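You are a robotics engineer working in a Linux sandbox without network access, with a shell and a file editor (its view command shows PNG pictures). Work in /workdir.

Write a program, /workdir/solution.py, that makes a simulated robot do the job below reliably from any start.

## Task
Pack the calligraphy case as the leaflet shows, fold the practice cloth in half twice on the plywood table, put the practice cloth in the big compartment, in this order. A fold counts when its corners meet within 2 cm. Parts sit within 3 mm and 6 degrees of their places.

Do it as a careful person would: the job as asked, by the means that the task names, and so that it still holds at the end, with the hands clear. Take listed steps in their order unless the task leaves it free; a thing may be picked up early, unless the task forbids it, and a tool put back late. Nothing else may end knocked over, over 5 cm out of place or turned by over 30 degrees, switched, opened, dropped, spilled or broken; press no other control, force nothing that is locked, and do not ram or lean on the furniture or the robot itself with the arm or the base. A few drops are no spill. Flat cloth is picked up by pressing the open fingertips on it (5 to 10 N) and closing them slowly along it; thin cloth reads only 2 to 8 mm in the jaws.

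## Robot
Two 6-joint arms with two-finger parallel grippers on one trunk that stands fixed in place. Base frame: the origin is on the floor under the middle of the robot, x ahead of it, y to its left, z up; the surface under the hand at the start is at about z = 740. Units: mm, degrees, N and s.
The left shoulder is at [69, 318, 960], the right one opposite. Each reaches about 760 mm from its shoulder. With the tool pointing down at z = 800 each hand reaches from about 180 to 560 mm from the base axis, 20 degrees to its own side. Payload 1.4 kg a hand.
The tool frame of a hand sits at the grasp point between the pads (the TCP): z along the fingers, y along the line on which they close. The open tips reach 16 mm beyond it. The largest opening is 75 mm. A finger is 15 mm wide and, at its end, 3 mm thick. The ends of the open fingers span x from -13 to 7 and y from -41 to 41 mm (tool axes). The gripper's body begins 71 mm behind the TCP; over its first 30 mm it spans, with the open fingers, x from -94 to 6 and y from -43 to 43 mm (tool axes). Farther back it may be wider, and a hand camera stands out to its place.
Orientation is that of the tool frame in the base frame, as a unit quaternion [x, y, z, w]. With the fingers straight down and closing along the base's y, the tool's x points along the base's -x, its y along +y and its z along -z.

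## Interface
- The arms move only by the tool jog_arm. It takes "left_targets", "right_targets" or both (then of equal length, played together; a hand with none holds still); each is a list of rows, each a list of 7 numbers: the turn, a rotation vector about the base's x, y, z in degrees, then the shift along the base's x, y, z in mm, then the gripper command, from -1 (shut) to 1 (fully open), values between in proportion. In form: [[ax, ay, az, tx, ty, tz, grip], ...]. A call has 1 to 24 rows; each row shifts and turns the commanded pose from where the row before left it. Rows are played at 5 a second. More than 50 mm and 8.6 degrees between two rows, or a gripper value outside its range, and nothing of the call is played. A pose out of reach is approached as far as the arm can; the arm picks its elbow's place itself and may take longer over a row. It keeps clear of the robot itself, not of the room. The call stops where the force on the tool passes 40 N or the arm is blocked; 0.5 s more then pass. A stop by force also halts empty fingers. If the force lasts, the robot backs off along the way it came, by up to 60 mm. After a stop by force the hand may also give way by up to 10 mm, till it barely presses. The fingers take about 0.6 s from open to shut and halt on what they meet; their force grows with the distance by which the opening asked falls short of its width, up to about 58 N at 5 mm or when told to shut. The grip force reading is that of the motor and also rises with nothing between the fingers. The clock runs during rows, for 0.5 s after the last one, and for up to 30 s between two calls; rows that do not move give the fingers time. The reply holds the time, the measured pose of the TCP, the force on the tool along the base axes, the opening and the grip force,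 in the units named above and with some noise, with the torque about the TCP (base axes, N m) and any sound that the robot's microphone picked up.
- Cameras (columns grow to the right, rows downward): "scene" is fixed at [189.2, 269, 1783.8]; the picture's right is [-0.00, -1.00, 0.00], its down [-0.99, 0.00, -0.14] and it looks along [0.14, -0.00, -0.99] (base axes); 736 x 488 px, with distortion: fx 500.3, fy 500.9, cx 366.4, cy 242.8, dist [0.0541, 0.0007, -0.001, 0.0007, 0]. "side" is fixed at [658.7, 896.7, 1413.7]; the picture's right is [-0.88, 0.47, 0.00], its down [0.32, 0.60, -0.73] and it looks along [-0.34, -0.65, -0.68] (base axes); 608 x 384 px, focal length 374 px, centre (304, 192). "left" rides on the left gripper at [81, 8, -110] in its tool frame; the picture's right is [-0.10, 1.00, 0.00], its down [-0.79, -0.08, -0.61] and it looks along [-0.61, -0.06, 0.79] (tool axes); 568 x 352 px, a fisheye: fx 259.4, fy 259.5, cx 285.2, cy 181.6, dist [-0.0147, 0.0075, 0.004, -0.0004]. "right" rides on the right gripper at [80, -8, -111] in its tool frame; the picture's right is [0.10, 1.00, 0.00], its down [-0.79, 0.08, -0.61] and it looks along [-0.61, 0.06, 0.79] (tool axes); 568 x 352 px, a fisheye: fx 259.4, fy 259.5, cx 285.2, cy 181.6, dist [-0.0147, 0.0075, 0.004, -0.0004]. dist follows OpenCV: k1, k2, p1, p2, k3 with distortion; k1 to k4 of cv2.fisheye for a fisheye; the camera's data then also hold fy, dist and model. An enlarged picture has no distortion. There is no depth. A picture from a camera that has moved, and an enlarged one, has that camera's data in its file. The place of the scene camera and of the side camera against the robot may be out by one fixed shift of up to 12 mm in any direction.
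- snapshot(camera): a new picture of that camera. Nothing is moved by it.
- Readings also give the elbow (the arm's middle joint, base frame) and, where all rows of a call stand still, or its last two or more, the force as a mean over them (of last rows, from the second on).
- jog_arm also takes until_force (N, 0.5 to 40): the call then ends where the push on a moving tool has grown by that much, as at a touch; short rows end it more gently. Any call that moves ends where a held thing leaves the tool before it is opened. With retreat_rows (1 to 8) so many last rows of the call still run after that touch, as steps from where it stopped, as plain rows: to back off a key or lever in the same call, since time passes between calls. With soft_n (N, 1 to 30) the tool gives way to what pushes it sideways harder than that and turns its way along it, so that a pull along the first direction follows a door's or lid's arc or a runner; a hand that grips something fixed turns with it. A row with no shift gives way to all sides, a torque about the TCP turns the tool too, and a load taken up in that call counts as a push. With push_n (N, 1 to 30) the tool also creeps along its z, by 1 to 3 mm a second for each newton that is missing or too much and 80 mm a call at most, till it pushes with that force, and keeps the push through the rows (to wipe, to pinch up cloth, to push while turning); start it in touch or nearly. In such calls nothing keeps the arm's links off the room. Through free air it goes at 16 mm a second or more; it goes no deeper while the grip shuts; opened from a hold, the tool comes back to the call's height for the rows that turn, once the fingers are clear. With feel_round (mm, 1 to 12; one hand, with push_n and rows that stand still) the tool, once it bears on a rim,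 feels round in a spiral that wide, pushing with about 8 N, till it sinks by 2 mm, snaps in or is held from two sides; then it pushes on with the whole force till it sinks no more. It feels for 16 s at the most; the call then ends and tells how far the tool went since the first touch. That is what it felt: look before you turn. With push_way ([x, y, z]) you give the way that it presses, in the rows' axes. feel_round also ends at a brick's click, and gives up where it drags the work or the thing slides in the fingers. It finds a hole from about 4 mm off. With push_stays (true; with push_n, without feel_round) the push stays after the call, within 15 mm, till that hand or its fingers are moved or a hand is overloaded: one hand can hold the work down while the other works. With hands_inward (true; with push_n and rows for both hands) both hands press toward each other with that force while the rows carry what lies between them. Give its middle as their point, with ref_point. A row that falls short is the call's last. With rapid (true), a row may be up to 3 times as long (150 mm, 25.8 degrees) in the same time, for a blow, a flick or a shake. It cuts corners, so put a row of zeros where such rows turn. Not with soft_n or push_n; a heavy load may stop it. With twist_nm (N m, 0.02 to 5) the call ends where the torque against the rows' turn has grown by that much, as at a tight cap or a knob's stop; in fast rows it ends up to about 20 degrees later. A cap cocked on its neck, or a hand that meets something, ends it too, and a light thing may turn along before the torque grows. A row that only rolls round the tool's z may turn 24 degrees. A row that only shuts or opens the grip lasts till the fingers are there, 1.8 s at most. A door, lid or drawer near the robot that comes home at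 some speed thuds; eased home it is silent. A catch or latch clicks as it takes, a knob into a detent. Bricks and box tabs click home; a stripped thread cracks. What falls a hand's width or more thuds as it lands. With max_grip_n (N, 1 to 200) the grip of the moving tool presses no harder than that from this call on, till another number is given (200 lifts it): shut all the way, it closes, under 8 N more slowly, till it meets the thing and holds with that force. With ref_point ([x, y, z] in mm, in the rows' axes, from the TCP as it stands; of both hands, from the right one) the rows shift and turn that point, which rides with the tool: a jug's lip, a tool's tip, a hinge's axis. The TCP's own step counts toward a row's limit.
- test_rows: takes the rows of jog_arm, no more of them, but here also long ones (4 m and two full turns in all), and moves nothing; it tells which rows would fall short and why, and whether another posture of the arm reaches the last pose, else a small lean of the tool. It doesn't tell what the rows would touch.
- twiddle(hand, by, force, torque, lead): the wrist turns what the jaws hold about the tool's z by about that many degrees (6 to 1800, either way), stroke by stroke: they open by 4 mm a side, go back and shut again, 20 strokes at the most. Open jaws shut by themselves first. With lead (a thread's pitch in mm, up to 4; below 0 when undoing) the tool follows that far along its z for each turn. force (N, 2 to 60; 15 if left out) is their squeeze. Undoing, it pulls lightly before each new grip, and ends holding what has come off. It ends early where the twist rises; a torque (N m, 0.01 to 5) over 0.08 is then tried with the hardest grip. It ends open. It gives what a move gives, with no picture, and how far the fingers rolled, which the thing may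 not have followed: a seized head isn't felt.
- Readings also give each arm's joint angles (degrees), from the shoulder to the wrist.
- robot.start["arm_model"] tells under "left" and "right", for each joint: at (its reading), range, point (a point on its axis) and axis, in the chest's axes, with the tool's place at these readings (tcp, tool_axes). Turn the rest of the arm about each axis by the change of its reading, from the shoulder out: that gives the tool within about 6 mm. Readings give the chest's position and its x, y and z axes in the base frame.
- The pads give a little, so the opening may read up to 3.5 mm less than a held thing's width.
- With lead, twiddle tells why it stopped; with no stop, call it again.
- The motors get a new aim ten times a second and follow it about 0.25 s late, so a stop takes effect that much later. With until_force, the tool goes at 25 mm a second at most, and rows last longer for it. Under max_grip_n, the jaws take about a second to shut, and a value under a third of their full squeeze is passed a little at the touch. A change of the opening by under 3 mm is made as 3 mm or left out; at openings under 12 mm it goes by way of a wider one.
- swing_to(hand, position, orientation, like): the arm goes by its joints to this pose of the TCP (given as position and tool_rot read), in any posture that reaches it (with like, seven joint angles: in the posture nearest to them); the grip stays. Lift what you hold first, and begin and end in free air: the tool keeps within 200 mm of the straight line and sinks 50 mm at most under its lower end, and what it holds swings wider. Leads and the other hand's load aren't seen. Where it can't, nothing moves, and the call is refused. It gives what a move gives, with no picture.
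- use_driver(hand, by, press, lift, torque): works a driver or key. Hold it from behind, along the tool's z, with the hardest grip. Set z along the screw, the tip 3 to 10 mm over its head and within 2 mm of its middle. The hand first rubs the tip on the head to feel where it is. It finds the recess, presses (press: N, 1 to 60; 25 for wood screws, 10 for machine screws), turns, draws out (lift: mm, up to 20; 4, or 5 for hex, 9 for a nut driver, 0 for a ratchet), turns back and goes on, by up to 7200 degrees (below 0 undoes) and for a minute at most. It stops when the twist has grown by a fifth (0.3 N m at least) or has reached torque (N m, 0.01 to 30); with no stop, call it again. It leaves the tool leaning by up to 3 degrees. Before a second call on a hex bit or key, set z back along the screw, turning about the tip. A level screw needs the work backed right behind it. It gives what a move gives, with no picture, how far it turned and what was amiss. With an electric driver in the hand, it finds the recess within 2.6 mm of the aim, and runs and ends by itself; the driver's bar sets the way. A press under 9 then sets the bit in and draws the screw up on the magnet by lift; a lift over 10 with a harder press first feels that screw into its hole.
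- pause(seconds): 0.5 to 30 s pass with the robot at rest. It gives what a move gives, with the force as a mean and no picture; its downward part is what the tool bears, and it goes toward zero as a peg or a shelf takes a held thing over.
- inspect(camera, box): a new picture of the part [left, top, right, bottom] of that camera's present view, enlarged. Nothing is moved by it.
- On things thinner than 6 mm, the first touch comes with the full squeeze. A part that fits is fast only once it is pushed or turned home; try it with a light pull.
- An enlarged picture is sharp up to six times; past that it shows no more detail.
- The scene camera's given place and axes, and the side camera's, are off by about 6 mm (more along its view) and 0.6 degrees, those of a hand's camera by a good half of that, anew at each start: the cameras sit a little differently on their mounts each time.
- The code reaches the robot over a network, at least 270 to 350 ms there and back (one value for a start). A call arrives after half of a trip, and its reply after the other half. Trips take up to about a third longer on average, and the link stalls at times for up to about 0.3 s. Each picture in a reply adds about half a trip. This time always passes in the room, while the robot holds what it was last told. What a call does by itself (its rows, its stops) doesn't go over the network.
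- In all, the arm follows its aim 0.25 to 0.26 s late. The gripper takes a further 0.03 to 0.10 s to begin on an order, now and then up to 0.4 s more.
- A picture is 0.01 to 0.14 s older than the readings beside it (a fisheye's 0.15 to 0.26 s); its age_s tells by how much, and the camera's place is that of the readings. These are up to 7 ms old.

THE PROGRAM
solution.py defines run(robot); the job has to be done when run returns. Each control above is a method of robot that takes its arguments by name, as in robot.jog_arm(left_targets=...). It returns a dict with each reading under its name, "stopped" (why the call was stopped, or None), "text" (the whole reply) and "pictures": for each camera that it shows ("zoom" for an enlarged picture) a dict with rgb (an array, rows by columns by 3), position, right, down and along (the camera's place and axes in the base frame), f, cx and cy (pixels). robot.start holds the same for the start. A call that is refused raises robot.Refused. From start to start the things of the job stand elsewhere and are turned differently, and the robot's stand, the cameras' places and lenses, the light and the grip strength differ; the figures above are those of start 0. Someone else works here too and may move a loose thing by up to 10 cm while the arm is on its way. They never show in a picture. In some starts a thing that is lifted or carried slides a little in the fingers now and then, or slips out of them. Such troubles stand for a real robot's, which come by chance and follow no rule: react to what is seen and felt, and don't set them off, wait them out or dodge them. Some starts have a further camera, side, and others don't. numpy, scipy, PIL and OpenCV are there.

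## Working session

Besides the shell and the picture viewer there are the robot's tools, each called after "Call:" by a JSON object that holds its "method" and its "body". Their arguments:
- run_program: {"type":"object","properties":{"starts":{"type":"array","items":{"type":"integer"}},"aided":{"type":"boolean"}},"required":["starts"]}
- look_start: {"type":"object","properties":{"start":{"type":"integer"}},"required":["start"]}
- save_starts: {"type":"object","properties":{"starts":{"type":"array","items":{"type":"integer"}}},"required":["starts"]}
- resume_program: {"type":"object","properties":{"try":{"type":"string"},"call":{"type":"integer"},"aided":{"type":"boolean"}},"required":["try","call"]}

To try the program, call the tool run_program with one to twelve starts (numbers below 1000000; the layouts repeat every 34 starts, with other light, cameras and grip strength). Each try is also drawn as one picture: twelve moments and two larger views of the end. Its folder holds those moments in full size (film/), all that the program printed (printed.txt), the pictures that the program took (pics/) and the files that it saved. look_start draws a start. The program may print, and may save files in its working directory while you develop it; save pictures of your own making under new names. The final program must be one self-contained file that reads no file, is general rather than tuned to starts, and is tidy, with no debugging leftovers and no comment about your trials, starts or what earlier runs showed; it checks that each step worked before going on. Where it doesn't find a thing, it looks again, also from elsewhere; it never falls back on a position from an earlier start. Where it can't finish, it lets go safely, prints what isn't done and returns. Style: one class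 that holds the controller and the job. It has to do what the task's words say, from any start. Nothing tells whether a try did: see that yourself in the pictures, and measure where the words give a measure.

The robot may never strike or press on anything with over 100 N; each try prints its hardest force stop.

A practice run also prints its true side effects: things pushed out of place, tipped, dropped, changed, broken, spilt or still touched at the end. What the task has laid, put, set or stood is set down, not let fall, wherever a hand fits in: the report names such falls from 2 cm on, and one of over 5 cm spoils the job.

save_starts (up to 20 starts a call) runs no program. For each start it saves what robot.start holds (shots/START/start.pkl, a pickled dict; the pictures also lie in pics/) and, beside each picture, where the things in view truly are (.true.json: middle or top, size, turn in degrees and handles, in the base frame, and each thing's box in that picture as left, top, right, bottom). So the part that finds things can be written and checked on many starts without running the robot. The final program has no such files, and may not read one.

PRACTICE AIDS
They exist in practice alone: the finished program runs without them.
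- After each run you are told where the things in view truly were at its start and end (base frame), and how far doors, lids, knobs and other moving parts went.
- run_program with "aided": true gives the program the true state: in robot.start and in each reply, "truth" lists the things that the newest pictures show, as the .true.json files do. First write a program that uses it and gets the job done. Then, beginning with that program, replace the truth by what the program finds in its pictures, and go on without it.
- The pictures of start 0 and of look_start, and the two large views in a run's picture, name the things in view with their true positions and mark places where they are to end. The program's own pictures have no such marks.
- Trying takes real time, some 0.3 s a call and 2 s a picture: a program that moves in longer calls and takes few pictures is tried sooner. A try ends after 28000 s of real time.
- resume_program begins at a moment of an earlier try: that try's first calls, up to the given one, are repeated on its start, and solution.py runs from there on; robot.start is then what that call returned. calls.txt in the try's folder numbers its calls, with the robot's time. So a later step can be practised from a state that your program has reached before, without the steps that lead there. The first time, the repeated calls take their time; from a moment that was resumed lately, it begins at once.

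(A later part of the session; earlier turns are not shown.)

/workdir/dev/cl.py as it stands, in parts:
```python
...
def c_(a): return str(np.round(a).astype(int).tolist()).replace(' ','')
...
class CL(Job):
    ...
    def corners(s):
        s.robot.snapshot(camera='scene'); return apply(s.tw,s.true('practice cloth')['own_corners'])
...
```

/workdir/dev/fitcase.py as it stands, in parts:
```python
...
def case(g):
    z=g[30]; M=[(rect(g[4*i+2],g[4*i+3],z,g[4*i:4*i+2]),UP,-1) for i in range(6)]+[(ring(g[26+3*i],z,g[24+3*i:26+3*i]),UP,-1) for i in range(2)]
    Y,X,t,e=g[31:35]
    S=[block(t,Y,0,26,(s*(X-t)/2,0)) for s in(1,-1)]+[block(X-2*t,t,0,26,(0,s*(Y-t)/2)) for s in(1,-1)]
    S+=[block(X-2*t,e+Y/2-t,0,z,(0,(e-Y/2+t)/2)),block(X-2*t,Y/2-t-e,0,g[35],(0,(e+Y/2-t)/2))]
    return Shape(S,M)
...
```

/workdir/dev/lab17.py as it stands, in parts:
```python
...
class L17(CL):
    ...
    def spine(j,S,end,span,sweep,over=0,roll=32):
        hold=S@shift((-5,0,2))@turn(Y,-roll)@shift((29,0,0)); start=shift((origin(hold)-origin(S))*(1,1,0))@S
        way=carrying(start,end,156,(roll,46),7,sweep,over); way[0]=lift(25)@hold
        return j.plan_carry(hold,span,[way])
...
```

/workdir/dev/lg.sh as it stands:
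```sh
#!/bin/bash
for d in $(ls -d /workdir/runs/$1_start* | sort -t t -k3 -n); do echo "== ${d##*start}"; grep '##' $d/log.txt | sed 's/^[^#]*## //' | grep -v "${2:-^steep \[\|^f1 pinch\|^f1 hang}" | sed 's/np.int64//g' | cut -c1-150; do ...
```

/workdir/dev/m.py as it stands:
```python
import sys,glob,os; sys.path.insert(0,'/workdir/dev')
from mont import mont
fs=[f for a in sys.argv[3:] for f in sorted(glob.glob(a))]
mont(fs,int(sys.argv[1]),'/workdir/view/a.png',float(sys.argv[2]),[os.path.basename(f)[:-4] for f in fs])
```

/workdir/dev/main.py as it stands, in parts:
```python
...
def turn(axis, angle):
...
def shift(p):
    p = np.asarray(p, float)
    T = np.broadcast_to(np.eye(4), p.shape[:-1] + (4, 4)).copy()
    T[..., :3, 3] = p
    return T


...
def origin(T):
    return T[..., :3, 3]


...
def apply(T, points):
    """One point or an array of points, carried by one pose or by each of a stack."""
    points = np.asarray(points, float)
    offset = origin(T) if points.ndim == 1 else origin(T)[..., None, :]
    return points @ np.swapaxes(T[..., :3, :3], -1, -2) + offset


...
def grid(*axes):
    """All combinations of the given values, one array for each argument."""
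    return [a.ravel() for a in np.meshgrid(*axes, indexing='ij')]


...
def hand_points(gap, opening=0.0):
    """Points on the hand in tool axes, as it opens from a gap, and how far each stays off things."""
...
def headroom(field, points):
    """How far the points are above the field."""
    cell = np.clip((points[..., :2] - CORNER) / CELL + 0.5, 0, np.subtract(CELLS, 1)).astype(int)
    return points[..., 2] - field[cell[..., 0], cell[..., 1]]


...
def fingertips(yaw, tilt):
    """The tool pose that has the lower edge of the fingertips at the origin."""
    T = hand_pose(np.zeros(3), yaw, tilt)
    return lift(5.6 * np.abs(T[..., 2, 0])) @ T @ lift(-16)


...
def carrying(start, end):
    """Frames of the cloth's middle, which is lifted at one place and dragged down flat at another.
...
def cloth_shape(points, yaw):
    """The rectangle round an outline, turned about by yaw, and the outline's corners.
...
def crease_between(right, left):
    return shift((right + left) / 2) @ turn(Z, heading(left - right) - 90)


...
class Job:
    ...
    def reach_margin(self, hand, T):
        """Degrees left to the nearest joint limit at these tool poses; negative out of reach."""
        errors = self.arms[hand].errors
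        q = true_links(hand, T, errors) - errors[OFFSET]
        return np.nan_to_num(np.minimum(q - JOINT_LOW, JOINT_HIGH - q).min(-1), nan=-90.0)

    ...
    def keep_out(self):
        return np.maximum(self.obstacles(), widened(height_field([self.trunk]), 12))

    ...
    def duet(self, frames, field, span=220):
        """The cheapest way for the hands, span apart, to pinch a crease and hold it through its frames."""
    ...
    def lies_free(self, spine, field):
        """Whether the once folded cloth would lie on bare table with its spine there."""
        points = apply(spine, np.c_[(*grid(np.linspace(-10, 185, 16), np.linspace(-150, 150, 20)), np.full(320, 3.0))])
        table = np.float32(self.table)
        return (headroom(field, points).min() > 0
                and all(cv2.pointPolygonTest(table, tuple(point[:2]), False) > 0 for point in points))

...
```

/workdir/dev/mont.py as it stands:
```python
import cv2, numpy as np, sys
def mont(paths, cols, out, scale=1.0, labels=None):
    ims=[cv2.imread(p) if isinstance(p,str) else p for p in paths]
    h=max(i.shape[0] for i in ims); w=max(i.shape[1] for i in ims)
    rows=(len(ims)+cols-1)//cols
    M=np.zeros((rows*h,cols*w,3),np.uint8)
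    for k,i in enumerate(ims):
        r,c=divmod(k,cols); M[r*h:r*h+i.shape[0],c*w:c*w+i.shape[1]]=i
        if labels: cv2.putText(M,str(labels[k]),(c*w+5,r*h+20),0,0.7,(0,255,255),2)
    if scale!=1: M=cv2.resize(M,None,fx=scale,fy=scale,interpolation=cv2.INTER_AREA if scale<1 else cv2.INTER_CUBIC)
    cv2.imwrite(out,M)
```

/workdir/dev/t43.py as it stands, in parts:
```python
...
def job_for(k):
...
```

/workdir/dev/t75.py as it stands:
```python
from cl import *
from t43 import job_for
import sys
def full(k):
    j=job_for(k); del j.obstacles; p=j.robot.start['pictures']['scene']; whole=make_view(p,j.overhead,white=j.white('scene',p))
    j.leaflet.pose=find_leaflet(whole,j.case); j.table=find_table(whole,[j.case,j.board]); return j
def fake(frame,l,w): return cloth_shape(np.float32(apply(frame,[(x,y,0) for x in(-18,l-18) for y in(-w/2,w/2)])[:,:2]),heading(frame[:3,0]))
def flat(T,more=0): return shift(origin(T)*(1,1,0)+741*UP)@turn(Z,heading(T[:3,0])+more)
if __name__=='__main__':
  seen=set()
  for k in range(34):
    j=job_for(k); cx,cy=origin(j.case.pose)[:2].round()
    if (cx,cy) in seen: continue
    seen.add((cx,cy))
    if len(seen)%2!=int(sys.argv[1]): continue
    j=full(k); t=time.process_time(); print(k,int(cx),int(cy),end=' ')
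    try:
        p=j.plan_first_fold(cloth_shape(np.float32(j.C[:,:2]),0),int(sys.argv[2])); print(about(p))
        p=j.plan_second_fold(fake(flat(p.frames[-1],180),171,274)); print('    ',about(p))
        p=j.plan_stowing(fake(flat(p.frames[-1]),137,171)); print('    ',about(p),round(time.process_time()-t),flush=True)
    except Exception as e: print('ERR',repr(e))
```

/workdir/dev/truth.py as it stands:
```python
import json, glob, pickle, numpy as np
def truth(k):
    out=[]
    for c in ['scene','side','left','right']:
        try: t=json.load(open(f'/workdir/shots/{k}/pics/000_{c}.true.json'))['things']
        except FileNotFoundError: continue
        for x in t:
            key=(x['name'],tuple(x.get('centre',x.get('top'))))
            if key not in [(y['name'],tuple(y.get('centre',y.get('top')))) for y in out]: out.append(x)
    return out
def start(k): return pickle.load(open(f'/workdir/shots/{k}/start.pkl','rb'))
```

View /workdir/view/a.png

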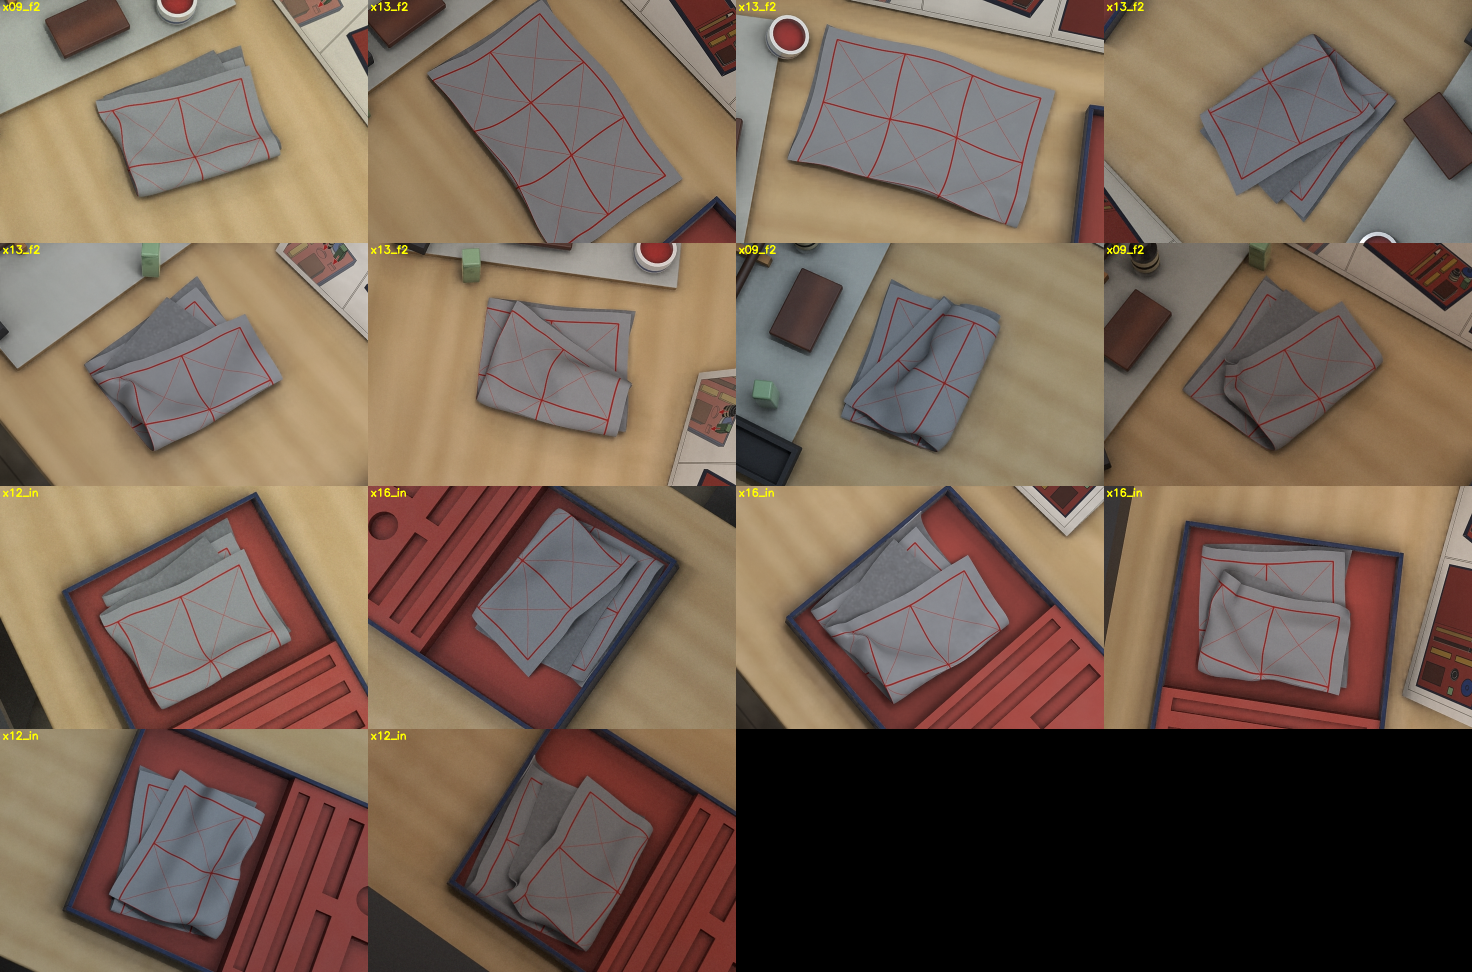

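```bash
cd /workdir && cat dev/lab21.py; grep -n "def flip" -A22 dev/lab1[89].py dev/lab20.py | cut -c1-260
```

```text
from lab20 import *
class L21(L20):
    def pinch1(self, plan, gap):
        crease, poses = plan.frames[0], {hand: path[0] for hand, path in plan.paths.items()}
        for hand, T in self.apart(poses, 80).items():
            self.travel(hand, T, gap); self.look(hand)
        self.move({hand: [self.raised(hand, T, 40), lift(25) @ T, lift(8) @ T] for hand, T in poses.items()},10, learn=True)
        for attempt in range(4):
            self.move(poses, 4)
            self.send({hand: self.pressing(hand, 4) for hand in SIDE})
            steps = {}
            for hand in SIDE:
                view = self.hand_view(hand); frame = self.tip_frame(hand, crease)
                steps[hand] = frame[:3, :2] @ (M.print_offset(view, frame, (0,79)).offset,0)
            off = [np.abs(step @ crease[:3, :2]) / (2, 3) for step in steps.values()]
            if np.max(off) <= 1 or attempt == 3: break
            self.move({hand: lift(10) @ self.tool(hand) for hand in SIDE}, 6)
            poses = {hand: shift(steps[hand]) @ T for hand, T in poses.items()}
            self.move({hand: [lift(14) @ T, lift(8) @ T] for hand, T in poses.items()}, 6)
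        said(); self.rub2(self.until); self.shots2('rubbed')
        self.move({hand: lift(self.up) @ self.tool(hand) for hand in SIDE}, 4); self.set_gaps(0,1); self.rowcheck(crease)
        self.move({hand: [lift(2) @ self.tool(hand), lift(25) @ poses[hand]] for hand in SIDE}, 8)
    until=20; up=1.5
    def first(j,span,xs,gap,ys=364):
        j.tag='f1'; c=j.find_cloth(origin(j.case.pose)+(16,359,0)); hold=crease_between(*c.corners.mean(0)); cx,cy=origin(j.case.pose)[:2]; j.only={'left':90}
        j.plan=plan=j.plan_carry(hold,span,[carrying(hold,shift((xs,cy+ys,741)),176-gap/2,(0,40))]); j.only={}; j.E=flat(plan.frames[-1]); j.span=span
        j.pinch1(plan,gap); j.hang(plan); H=j.corners(); t=c_(apply(j.tool('left'),16*UP)[2]-H[:,2]); j.lay(plan); log('##   hang',t,j.diff(H),'laid',j.diff())
    def flip(j,roll,more,back):
        j.tag='f2'; j.off('right'); j.park('right',30); j.shot('f1done',origin(j.E)+(70,0,0),460)
        Q=j.flip_plan('left',roll,more,back).poses; j.move({'left':Q[:-1]},12); j.move({'left':Q[-1]},5); j.off('left')
        for h in SIDE: j.park(h,50)
        j.shot('flipped',origin(j.E)+(70,-40,0),400); log('##   flipped',j.diff())
    def outline(j,near,yaw=0):
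        pts=cloth_outline(j.scene_view(near,600),near,j.table,[j.leaflet,*j.bodies()]); c=cloth_shape(pts,yaw); c.Q=apply(inverse(c.frame),np.c_[pts,0*pts[:,0]+741]); return c
    def deep(j,hand,T,way,gap,tag):
        back=lambda d,u:shift(-d*way+u*UP)@T
        j.travel(hand,j.raised(hand,back(60,0),70),gap); j.look(hand)
        j.move({hand:[back(40,25),back(32,10),back(28,4)]},10,learn=True); j.move({hand:back(24,0)},4); j.shot(tag+'before',cam=hand)
        j.move({hand:T},14); j.shot(tag+'open',cam=hand); j.set_gap(hand,0,2); j.shot(tag+'shut',cam=hand)
    def unflip(j,more,back):
        """left hand takes the right end of the spine and turns it over to the left"""
        j.let_go()
        for h in SIDE: j.park(h,50)
        log('##   free',j.diff()); j.tag='f2'; j.shot('f1done',origin(j.E)+(70,0,0),460); c=j.outline(origin(j.E)+(70,0,0)); Q=c.Q
        sp=[Q[np.abs(Q[:,1]-y)<10,0].min() for y in (-110,110)]; ed=[f(Q[np.abs(Q[:,0]-sp[0]-30)<10,1]) for f in (np.min,np.max)]; log('##   spine',c_(sp),'ends',c_(ed))
        S=c.frame@crease_between(np.array([sp[0],ed[0],0]),np.array([sp[1],ed[1],0])); r=(ed[1]-ed[0])/2-24; roll=46
        hold=S@shift((14,-r,-.5))@turn(Y,-roll)@shift((16,0,0)); x=origin(inverse(S)@hold)[0]
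        F=[S@shift((x-5-back*(th/180)**2,more*(th/180)**2,9))@turn(Y,-roll)@turn(Z,th)@shift((0,-(r-10*np.sin(np.radians(th))),0)) for th in (10,30,50,70,90,110,130,150,170,180)]
        p=j.solo('left',[hold,*F],(-90,)); log('##   angles',c_(p.angles[0]),c_(p.angles[-1])); j.deep('left',p.poses[0],S[:3,0],32,'u')
        j.move({'left':[lift(2)@j.tool('left'),p.poses[1]]},8); g=j.arms['left'].gap; j.move({'left':p.poses[2:-1]},12); j.move({'left':p.poses[-1]},5); j.off('left'); j.park('left',50)
        j.shot('flipped',origin(j.E)+(70,50,0),400); log('##   gap',g,'flipped',j.diff())
    def tow_frames(j,start,end,H,rolls):
        far=origin(inverse(end)@start)[0]; R=lambda a:turn(Y,-a); wall=origin(inverse(end)@j.case.pose@shift((0,188,0)))[0]
        xs=[x for x in np.linspace(min(far-25,wall+70),60,5)]
        return [lift(15)@start@R(rolls[0]),start@shift((-10,0,H*.7))@R((rolls[0]+rolls[1])/2),*[end@shift((x,0,H-4))@R(rolls[1]) for x in xs],end@shift((22,0,36))@R(rolls[1]),end@shift((7,0,18))@R(rolls[2]),end@lift(9)@R(rolls[2])]
    def tow(j,p,tag='s'):
        hand='right'; j.move({hand:[lift(2)@j.tool(hand),p.poses[1]]},8); g=j.arms[hand].gap; j.shot(tag+'up',cam=hand)
        j.move({hand:p.poses[2:4]},8); j.shot(tag+'mid',origin(p.poses[3]),500); a=j.diff(); j.move({hand:p.poses[4:6]},8); j.shot(tag+'mid',origin(p.poses[5]),500); b=j.diff()
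        j.move({hand:p.poses[6:]},8); c=j.diff(); j.off(hand); j.park(hand,50); j.shot(tag+'done',apply(j.case.pose,(0,95,0)),340); log('##   gap',g,a,'|',b); log('##   down',c,'free',j.diff())
    def tow_roll(j,H,side=0):
        c=j.outline(origin(j.E)+(70,70,0)); F=c.frame@turn(Z,90); Q=apply(inverse(F)@c.frame,c.Q); near=[Q[np.abs(Q[:,1]-y)<10,0].min() for y in (-40,40)]
        S=F@crease_between(np.array([near[0],-40,0]),np.array([near[1],40,0]))@shift((0,side,0)); hold=S@shift((10,0,-.5))@turn(Y,-46)@shift((16,0,0)); start=shift((origin(hold)-origin(S))*(1,1,0))@S
        end=j.case.pose@shift((-side,42,5))@turn(Z,90); p=j.solo('right',[hold,*j.tow_frames(start,end,H,(46,46,32))]); log('## roll tow',H,side,'size',c_(c.size),p.spin,c_(p.angles[0]),c_(p.angles[-1]))
        j.deep('right',p.poses[0],S[:3,0],32,'s'); j.tow(p)
    def tow_edge(j,H,inset):
        c=j.outline(origin(j.E)+(70,-70,0)); F=c.frame@turn(Z,90); Q=apply(inverse(F)@c.frame,c.Q); y0=-c.size[0]/2+inset; near=[Q[np.abs(Q[:,1]-y)<10,0].min() for y in (y0-25,y0+25)]
        S=F@shift((min(near),y0,0)); hold=S@shift((-6,0,-1))@turn(Y,-8)@shift((25,0,0)); start=S@shift((46,0,0))
        end=j.case.pose@shift((-y0,60,5))@turn(Z,90); p=j.solo('right',[hold,*j.tow_frames(start,end,H,(8,40,35))]); log('## edge tow',H,inset,'size',c_(c.size),p.spin,c_(p.angles[0]),c_(p.angles[-1]))
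        T=p.poses[0]; j.travel('right',j.raised('right',T,80),50); j.look('right'); j.move({'right':[j.raised('right',T,35),lift(18)@T,lift(8)@T]},10,learn=True); j.move({'right':T},4); j.shot('sbefore',cam='right')
        j.rub2(0,['right'],S[:3,0]*27); j.shot('sshut',cam='right'); j.tow(p)
dev/lab19.py:19:    def flip_plan(j,hand,roll,more,back):
dev/lab19.py-20-        s=SIDE[hand]; F=[j.E@shift((-back*(th/180)**2,-s*more*(th/180)**2,9))@turn(Y,-roll)@turn(Z,-s*th)@shift((0,s*(j.span/2-10*np.sin(np.radians(th))),0)) for th in (10,30,50,70,90,110,130,150,170,180)]
dev/lab19.py-21-        return j.solo(hand,F,(90*s,),(0,0))
dev/lab19.py:22:    def flip(j,hand,roll,more,back):
dev/lab19.py-23-        other='left' if hand=='right' else 'right'
dev/lab19.py-24-        j.tag='f2'; j.off(other); j.park(other,30); j.shot('f1done',origin(j.E)+(70,0,0),460)
dev/lab19.py-25-        P=j.flip_plan(hand,roll,more,back).poses; j.move({hand:P[:-1]},12); j.move({hand:P[-1]},5); j.off(hand)
dev/lab19.py-26-        for h in SIDE: j.park(h,50)
dev/lab19.py-27-        j.shot('flipped',origin(j.E)+(70,-40*SIDE[hand],0),400); log('##   flipped',hand,j.diff())
dev/lab19.py-28-    def find_roll(j,hand,near):
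dev/lab19.py-29-        pts=cloth_outline(j.scene_view(near,600),near,j.table,[j.leaflet,*j.bodies()]); c=cloth_shape(pts,0); F=c.frame@turn(Z,-90*SIDE[hand]); Q=apply(inverse(F),np.c_[pts,0*pts[:,0]+741])
dev/lab19.py-30-        near=[Q[np.abs(Q[:,1]-y)<10,0].min() for y in (-40,40)]; log('##   size',c_(c.size),c_(near))
dev/lab19.py-31-        return F@crease_between(np.array([near[0],-40,0]),np.array([near[1],40,0]))
dev/lab19.py-32-    def roll_plan(j,hand,S,end,mode,roll=50,gap=32,depth=10,sweep=60,over=0):
dev/lab19.py-33-        hold=S@shift((depth,0,-.5))@turn(Y,-roll)@shift((gap/2,0,0)); start=shift((origin(hold)-origin(S))*(1,1,0))@S
dev/lab19.py-34-        if mode=='hang':
dev/lab19.py-35-            way=list(carrying(start,end,122,(roll,46),7,sweep,over)); way[0]=lift(20)@hold
dev/lab19.py-36-        else:
dev/lab19.py-37-            R=turn(Y,-roll); far=origin(inverse(end)@start)[0]
dev/lab19.py-38-            way=[lift(15)@hold,start@shift((-15,0,mode))@R,*[end@shift((x,0,mode))@R for x in np.linspace(far-50,70,4)],end@shift((20,0,mode*.6))@R,end@shift((5,0,16))@R,end@lift(7)@R]
dev/lab19.py-39-        p=j.solo(hand,[hold,*way]); p.S=S; p.gap=gap; p.mode=mode; p.end=end; return p
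dev/lab19.py-40-    def carry1(j,hand,p,tag):
dev/lab19.py-41-        j.tag=tag; T=p.poses[0]; back=lambda d,u:shift(-d*p.S[:3,0]+u*UP)@T
dev/lab19.py-42-        log('##',tag,hand,p.mode,f'c{p.cost:.0f} sp{p.spin}',c_(p.angles[0]),c_(p.angles[-1]))
dev/lab19.py-43-        j.travel(hand,j.raised(hand,back(60,0),70),p.gap); j.look(hand)
dev/lab19.py-44-        j.move({hand:[back(40,25),back(32,10),back(28,4)]},10,learn=True); j.move({hand:back(24,0)},4); j.shot(tag+'before',cam=hand)
--
dev/lab20.py:49:    def flip(j,roll,more,back):
dev/lab20.py-50-        j.tag='f2'; j.off('right'); j.park('right',30); j.shot('f1done',origin(j.E)+(70,0,0),460); P=None
dev/lab20.py-51-        for again in range(3):
dev/lab20.py-52-            Q=j.flip_plan('left',roll,more,back).poses
dev/lab20.py-53-            if P is not None: j.move({'left':[P[-2],*P[-3:2:-1]]},14)
dev/lab20.py-54-            j.move({'left':Q[(0 if P is None else 4):-1]},12); j.move({'left':Q[-1]},5); P=Q
dev/lab20.py-55-            C=j.corners(); e=(C[[0,3]].mean(0)-C[[1,2]].mean(0))[:2]; log('##   flip',round(back),round(more),j.diff(C))
dev/lab20.py-56-            if norm(e)<5: break
dev/lab20.py-57-            back+=e[0]; more+=e[1]
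dev/lab20.py-58-        j.shot('held',origin(j.E)+(70,-40,0),400); j.shot('heldcam',cam='left'); j.off('left')
dev/lab20.py-59-        for h in SIDE: j.park(h,50)
dev/lab20.py-60-        j.shot('flipped',origin(j.E)+(70,-40,0),400); log('##   flipped',j.diff())
dev/lab20.py-61-    def quarter(j,near):
dev/lab20.py-62-        pts=cloth_outline(j.scene_view(near,600),near,j.table,[j.leaflet,*j.bodies()]); c=cloth_shape(pts,0); F=c.frame; Q=apply(inverse(F),np.c_[pts,0*pts[:,0]+741])
dev/lab20.py-63-        sp=[Q[np.abs(Q[:,1]-y)<10,0].min() for y in (-45,35)]; x=-c.size[0]/2; ro=Q[np.abs(Q[:,0]-x-30)<12,1].max(); side=Q[np.abs(Q[:,0]-x-35)<15,1].min(); log('##   size',c_(c.size),'spine',c_(sp),'roll',round(ro),'side',round(side))
dev/lab20.py-64-        return Record(frame=F,spine=sp,roll=ro,side=side)
dev/lab20.py-65-    def both_plan(j,q,end,mode,sweep,over=0):
dev/lab20.py-66-        p=Record(mode=mode,q=q); deep={'slide':20,'edge':44}[mode]
dev/lab20.py-67-        L=np.array((q.spine[1]+20,q.roll-20,0)); R=np.array((q.spine[0]+deep,q.side+22,0)); mid=np.array((R[0],(L[1]+R[1])/2,0)); span=L[1]-R[1]; p.span=span
dev/lab20.py-68-        start=q.frame@shift(mid); way=carrying(start,end@shift((deep,0,0)),171-deep+3,(0,1e-9),8,sweep,over); n=len(way)
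dev/lab20.py-69-        psi=np.r_[20,55,np.full(n-8,70),65,60,45,25,15,0]; r0={'slide':50,'edge':8}[mode]; rr=np.r_[r0,(r0+40)/2,np.full(n-2,40)]
dev/lab20.py-70-        FL=[W@shift((-(deep-20)*np.cos(np.radians(a)),span/2,(deep-20)*np.sin(np.radians(a))))@turn(Z,-90)@turn(Y,-50)@turn(Z,a) for W,a in zip(way,psi)]
dev/lab20.py-71-        FR=[W@shift((0,-span/2,0))@turn(Y,-a) for W,a in zip(way,rr)]
```

```bash
cd /workdir && python dev/m.py 4 0.65 'runs/044_start8/x*f2in.png' 'runs/044_start8/x*f2shut.png' 'runs/044_start9/x*f2in.png' 'runs/044_start9/x*f2shut.png' 'runs/044_start51/x*f2in.png' 'runs/044_start51/x*f2shut.png' 'runs/044_start65/x*f2in.png' 'runs/044_start65/x*f2shut.png' 'runs/044_start3/x*f2in.png' 'runs/044_start3/x*f2shut.png' 'runs/044_start47/x*f2in.png' 'runs/044_start47/x*f2shut.png'
```

```text
(no output)
```

View /workdir/view/a.png

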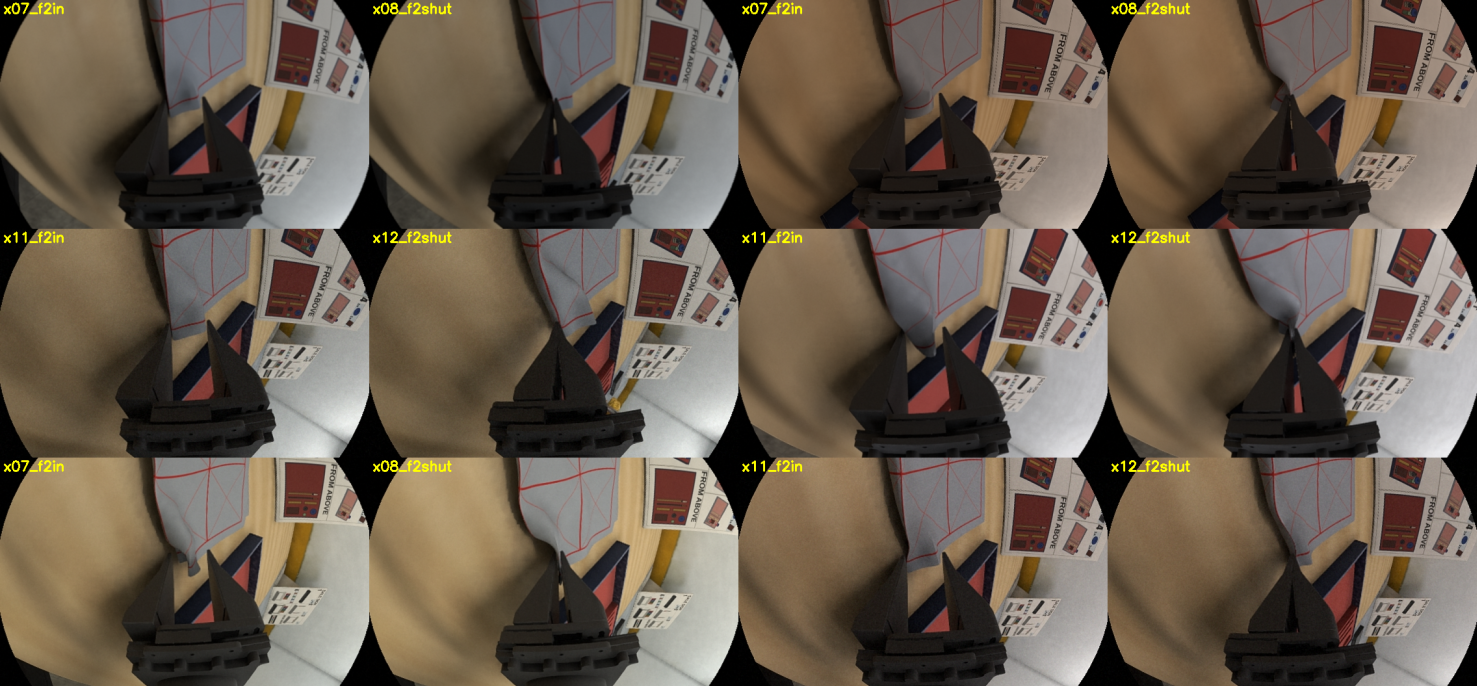

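```bash
cd /workdir
cat dev/t90.py dev/t43.py; grep -n "def full" -A14 dev/t75.py; cat dev/world.py
```

```text
from t75 import *
seen=set()
for k in range(34):
    j=job_for(k); cx,cy=origin(j.case.pose)[:2].round()
    if (cx,cy) in seen: continue
    seen.add((cx,cy))
    if len(seen)%2!=int(sys.argv[1]): continue
    j=full(k); t=time.process_time(); print(k,int(cx),int(cy),end=' ')
    try:
        p=j.plan_first_fold(cloth_shape(np.float32(j.C[:,:2]),0)); E=flat(p.frames[-1]); S=E@shift((-15,-6,0)); f=j.keep_out()
        tl=lambda F,T:[int(round(np.degrees(np.arcsin((inverse(a)@b)[1,2])))) for a,b in zip(F,T)]
        a=j.solo('left',turning_over(S,274),f); b=j.solo('right',towing(S@shift((86,-8,0))@turn(Z,90),j.case.pose),f)
        print(f'c{p.cost:.0f} at',c_(origin(S)[:2]-(0,cy)),round(heading(S[:3,0])),[tl(p.frames[[0,-1]],np.array(p.paths[h])[[0,-1]]) for h in SIDE],f'flip {a.cost:.0f}',tl(a.frames,a.path)[::5],f'tow {b.cost:.0f}',tl(b.frames,b.path)[::5],round(time.process_time()-t),flush=True)
    except Exception as e: print('ERR',repr(e))
from world import *
import pickle
def job_for(k):
    t=truth(k); W=world(t)
    class R: start=start(k)
    j=Job(R); j.case,j.board,j.rails=W.case,W.board,W.rails; j.leaflet.pose=None
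    L=[x for x in t if 'leaflet' in x['name']]
    j.obstacles=lambda but=None: widened(height_field([*j.bodies(but),j.trunk]),2)
    for p in j.parts:
        p.pose=j.seats(p)[0]; p.packed=True
    j.C=np.array([x for x in t if x['name']=='practice cloth'][0]['own_corners'])*[1,1,0]+[0,0,741]
    return j
def ang(p,frames):
    return {h[0]:[int(angle_between(T[:3,2],-UP)) for T in p.paths[h]] for h in SIDE} if np.isfinite(p.cost) else ''
if __name__=='__main__':
  seen=set()
  for k in range(34):
    j=job_for(k); cx,cy=origin(j.case.pose)[:2].round()
    if (cx,cy) in seen: continue
    seen.add((cx,cy)); C0=shift(j.C.mean(0))@turn(Z,-1.4); out=[]
    x0=max(cx-175,215)
    for th,side in((-90,1),(-90,-1),(-75,1),(-75,-1)):
        # side=+1: flaps toward frame +x = -y (toward the case)
        ext=(274*abs(np.cos(np.radians(th)))+171*abs(np.sin(np.radians(th))))/2; ex=(274*abs(np.sin(np.radians(th)))+171*abs(np.cos(np.radians(th))))/2
        H=shift((x0+ex,cy+188+24+ext,741))@turn(Z,th); E=H@shift((-side*85,0,0))
        p=j.duet(draping(C0,E,171,side),274-28)
        F=H@turn(Z,90); q=j.duet([F],171-32)
        out.append(f'{p.cost:.0f}/{q.cost:.0f}')
    print(k,(int(cx),int(cy)),*out,flush=True)
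4:def full(k):
5-    j=job_for(k); del j.obstacles; p=j.robot.start['pictures']['scene']; whole=make_view(p,j.overhead,white=j.white('scene',p))
6-    j.leaflet.pose=find_leaflet(whole,j.case); j.table=find_table(whole,[j.case,j.board]); return j
7-def fake(frame,l,w): return cloth_shape(np.float32(apply(frame,[(x,y,0) for x in(-18,l-18) for y in(-w/2,w/2)])[:,:2]),heading(frame[:3,0]))
8-def flat(T,more=0): return shift(origin(T)*(1,1,0)+741*UP)@turn(Z,heading(T[:3,0])+more)
9-if __name__=='__main__':
10-  seen=set()
11-  for k in range(34):
12-    j=job_for(k); cx,cy=origin(j.case.pose)[:2].round()
13-    if (cx,cy) in seen: continue
14-    seen.add((cx,cy))
15-    if len(seen)%2!=int(sys.argv[1]): continue
16-    j=full(k); t=time.process_time(); print(k,int(cx),int(cy),end=' ')
17-    try:
18-        p=j.plan_first_fold(cloth_shape(np.float32(j.C[:,:2]),0),int(sys.argv[2])); print(about(p))
from rig import *
from truth import truth,start
NAME={'beige writing brush':0,'brown writing brush':1,'brass paperweight':2,'seal paste pot':4,'ink stone':5,'paste pot cover':6,'ink stone cover':7,'stone seal':8,'black ink bottle':9}
PARTS=make_parts()
def world(t,tw=np.eye(4)):
    """bodies at their true poses (lying parts may be the wrong way round)"""
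    b=[x for x in t if x['name']=='calligraphy parts board'][0]; B=tw@shift([*b['centre'][:2],740])@turn(Z,(b['yaw']+45)%90-45)
    c=[x for x in t if x['name']=='big compartment'][0]; C=tw@shift([c['top'][0],c['top'][1]-95,740])
    board,rails,case=Record(shape=BOARD,pose=B),Record(shape=RAILS,pose=B),Record(shape=CASE,pose=C)
    F=height_field([board,rails,case]); P=[copy.copy(p) for p in PARTS]
    for x in t:
        if x['name'] in NAME:
            k=NAME[x['name']]; k+=P[k].pose is not None; p=P[k]; T=tw@shift(x['centre'])@turn(Z,x['yaw']+90)
            if x['tilt']>60 and k>1: T=T@p.stances[1]
            if x['tilt']>60 and k>7: T=tw@shift(x['centre'])@turn(Z,x['yaw']+90)@p.stances[1]
            p.pose=settled(p,T,F); p.true=x
    return Record(board=board,rails=rails,case=case,parts=P,field=F)
```

```bash
cd /workdir/dev && cat > t91.py <<'EOF'
from t75 import *
def flipR(spine,roll=46):
    angle=np.r_[10,50,90,130,180]; late=(angle/180)**2
    return spine@shift(np.c_[-10*late,15*late,9+0*late])@turn(Y,-roll)@turn(Z,angle)@shift(np.outer(10*np.sin(np.radians(angle))-110,(0,1,0)))
def mintilt(j,hand,F,spin,f):
    t=np.arange(-60,61,5); T=F@fingertips(spin,t); m=j.reach_margin(hand,T); pts,ko=hand_points(0,26)
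    room=(headroom(f,apply(T,pts))-ko)[:,pts[:,2]<-12].min(1); ok=(m>3)&(room>0)
    return t[ok][np.abs(t[ok]).argmin()] if ok.any() else 99
seen=set()
for k in range(34):
    j=job_for(k); cx,cy=origin(j.case.pose)[:2].round()
    if (cx,cy) in seen: continue
    seen.add((cx,cy))
    if len(seen)%2!=int(sys.argv[1]): continue
    j=full(k); f=j.keep_out(); hold=crease_between(*cloth_shape(np.float32(j.C[:,:2]),0).corners.mean(0)); print(k,int(cx),int(cy))
    for yaw in (0,15,30,45,60):
        opts=[]
        for x,y in zip(*grid(np.arange(220,460,15),np.arange(260,390,10))):
            S=shift((x,cy+y,741))@turn(Z,yaw)
            if j.lies_free(S,f):
                F=flipR(S@shift((15,0,0)))
                for spin in (90,-90):
                    tl=[mintilt(j,'right',G,spin,f) for G in F]
                    if max(np.abs(tl))<99: opts.append((max(np.abs(tl)),x,y,spin,tl,S))
        opts.sort(key=lambda o:o[0])
        for o in opts[:25]:
            fr=np.array([hold,*carrying(hold,o[5]@shift((15,0,0)))]); d=j.duet(fr[[0,-7,-4,-1]],f)
            if np.isfinite(d.cost): print('  ',yaw,o[1:4],[int(t) for t in o[4]],f'duet {d.cost:.0f}'.replace('np.int64',''),flush=True); break
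        else: print('  ',yaw,'none',len(opts),opts[0][0] if opts else '')
EOF
(python t91.py 0 > o1.txt & python t91.py 1 > o2.txt; wait); cat o1.txt o2.txt | sed 's/np.int64//g'
```

```text
1 398 -290
   0 ((370), (340), -90) [-5, 0, 0, 0, 0] duet 4
   15 ((385), (340), -90) [0, 0, 0, 0, 5] duet 4
   30 none 0 
   45 none 0 
   60 none 3 30
5 448 -140
   0 none 0 
   15 ((370), (340), -90) [0, 0, 5, 20, 25] duet 15
   30 none 0 
   45 none 0 
   60 none 10 5
7 348 -90
   0 none 0 
   15 none 0 
   30 none 0 
   45 none 0 
   60 none 0 
10 448 -190
   0 ((385), (340), -90) [-30, 0, 0, 15, 25] duet 5
   15 ((370), (340), -90) [0, 0, 0, 5, 10] duet 7
   30 none 0 
   45 none 0 
   60 ((400), (280), -90) [0, 0, 0, 0, 20] duet 46
16 498 -190
   0 ((385), (350), -90) [-25, 0, 0, 20, 25] duet 13
   15 ((370), (340), -90) [0, 0, 0, 5, 10] duet 14
   30 none 0 
   45 none 0 
   60 none 0 
22 348 -140
   0 none 0 
   15 none 0 
   30 none 0 
   45 none 0 
   60 none 0 
32 448 -240
   0 ((385), (340), -90) [-15, 0, 0, 5, 15] duet 4
   15 ((400), (340), -90) [0, 0, 0, 0, 0] duet 6
   30 none 0 
   45 none 0 
   60 ((430), (280), -90) [0, 0, 0, 0, 5] duet 42
0 398 -140
   0 none 0 
   15 ((370), (340), -90) [0, 0, 5, 20, 25] duet 12
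   30 none 0 
   45 none 0 
   60 none 6 20
2 398 -190
   0 ((355), (340), -90) [-30, 0, 0, 15, 25] duet 4
   15 ((370), (340), -90) [0, 0, 0, 5, 10] duet 7
   30 none 0 
   45 none 0 
   60 ((415), (260), -90) [0, 0, 0, 0, 15] duet 48
6 348 -190
   0 ((355), (340), -90) [-30, 0, 0, 15, 25] duet 4
   15 none 0 
   30 none 0 
   45 none 0 
   60 none 0 
9 348 -290
   0 ((355), (340), -90) [-10, 0, 0, 0, 0] duet 4
   15 none 0 
   30 none 0 
   45 none 0 
   60 none 0 
11 348 -240
   0 ((355), (350), -90) [-20, 0, 0, 5, 15] duet 4
   15 none 0 
   30 none 0 
   45 none 0 
   60 none 0 
21 398 -240
   0 ((370), (340), -90) [-15, 0, 0, 5, 10] duet 4
   15 ((400), (340), -90) [0, 0, 0, 0, 0] duet 6
   30 none 0 
   45 none 0 
   60 ((415), (280), -90) [0, 0, 0, 0, 15] duet 36
29 398 -90
   0 none 0 
   15 none 0 
   30 none 0 
   45 none 0 
   60 none 3 30
```

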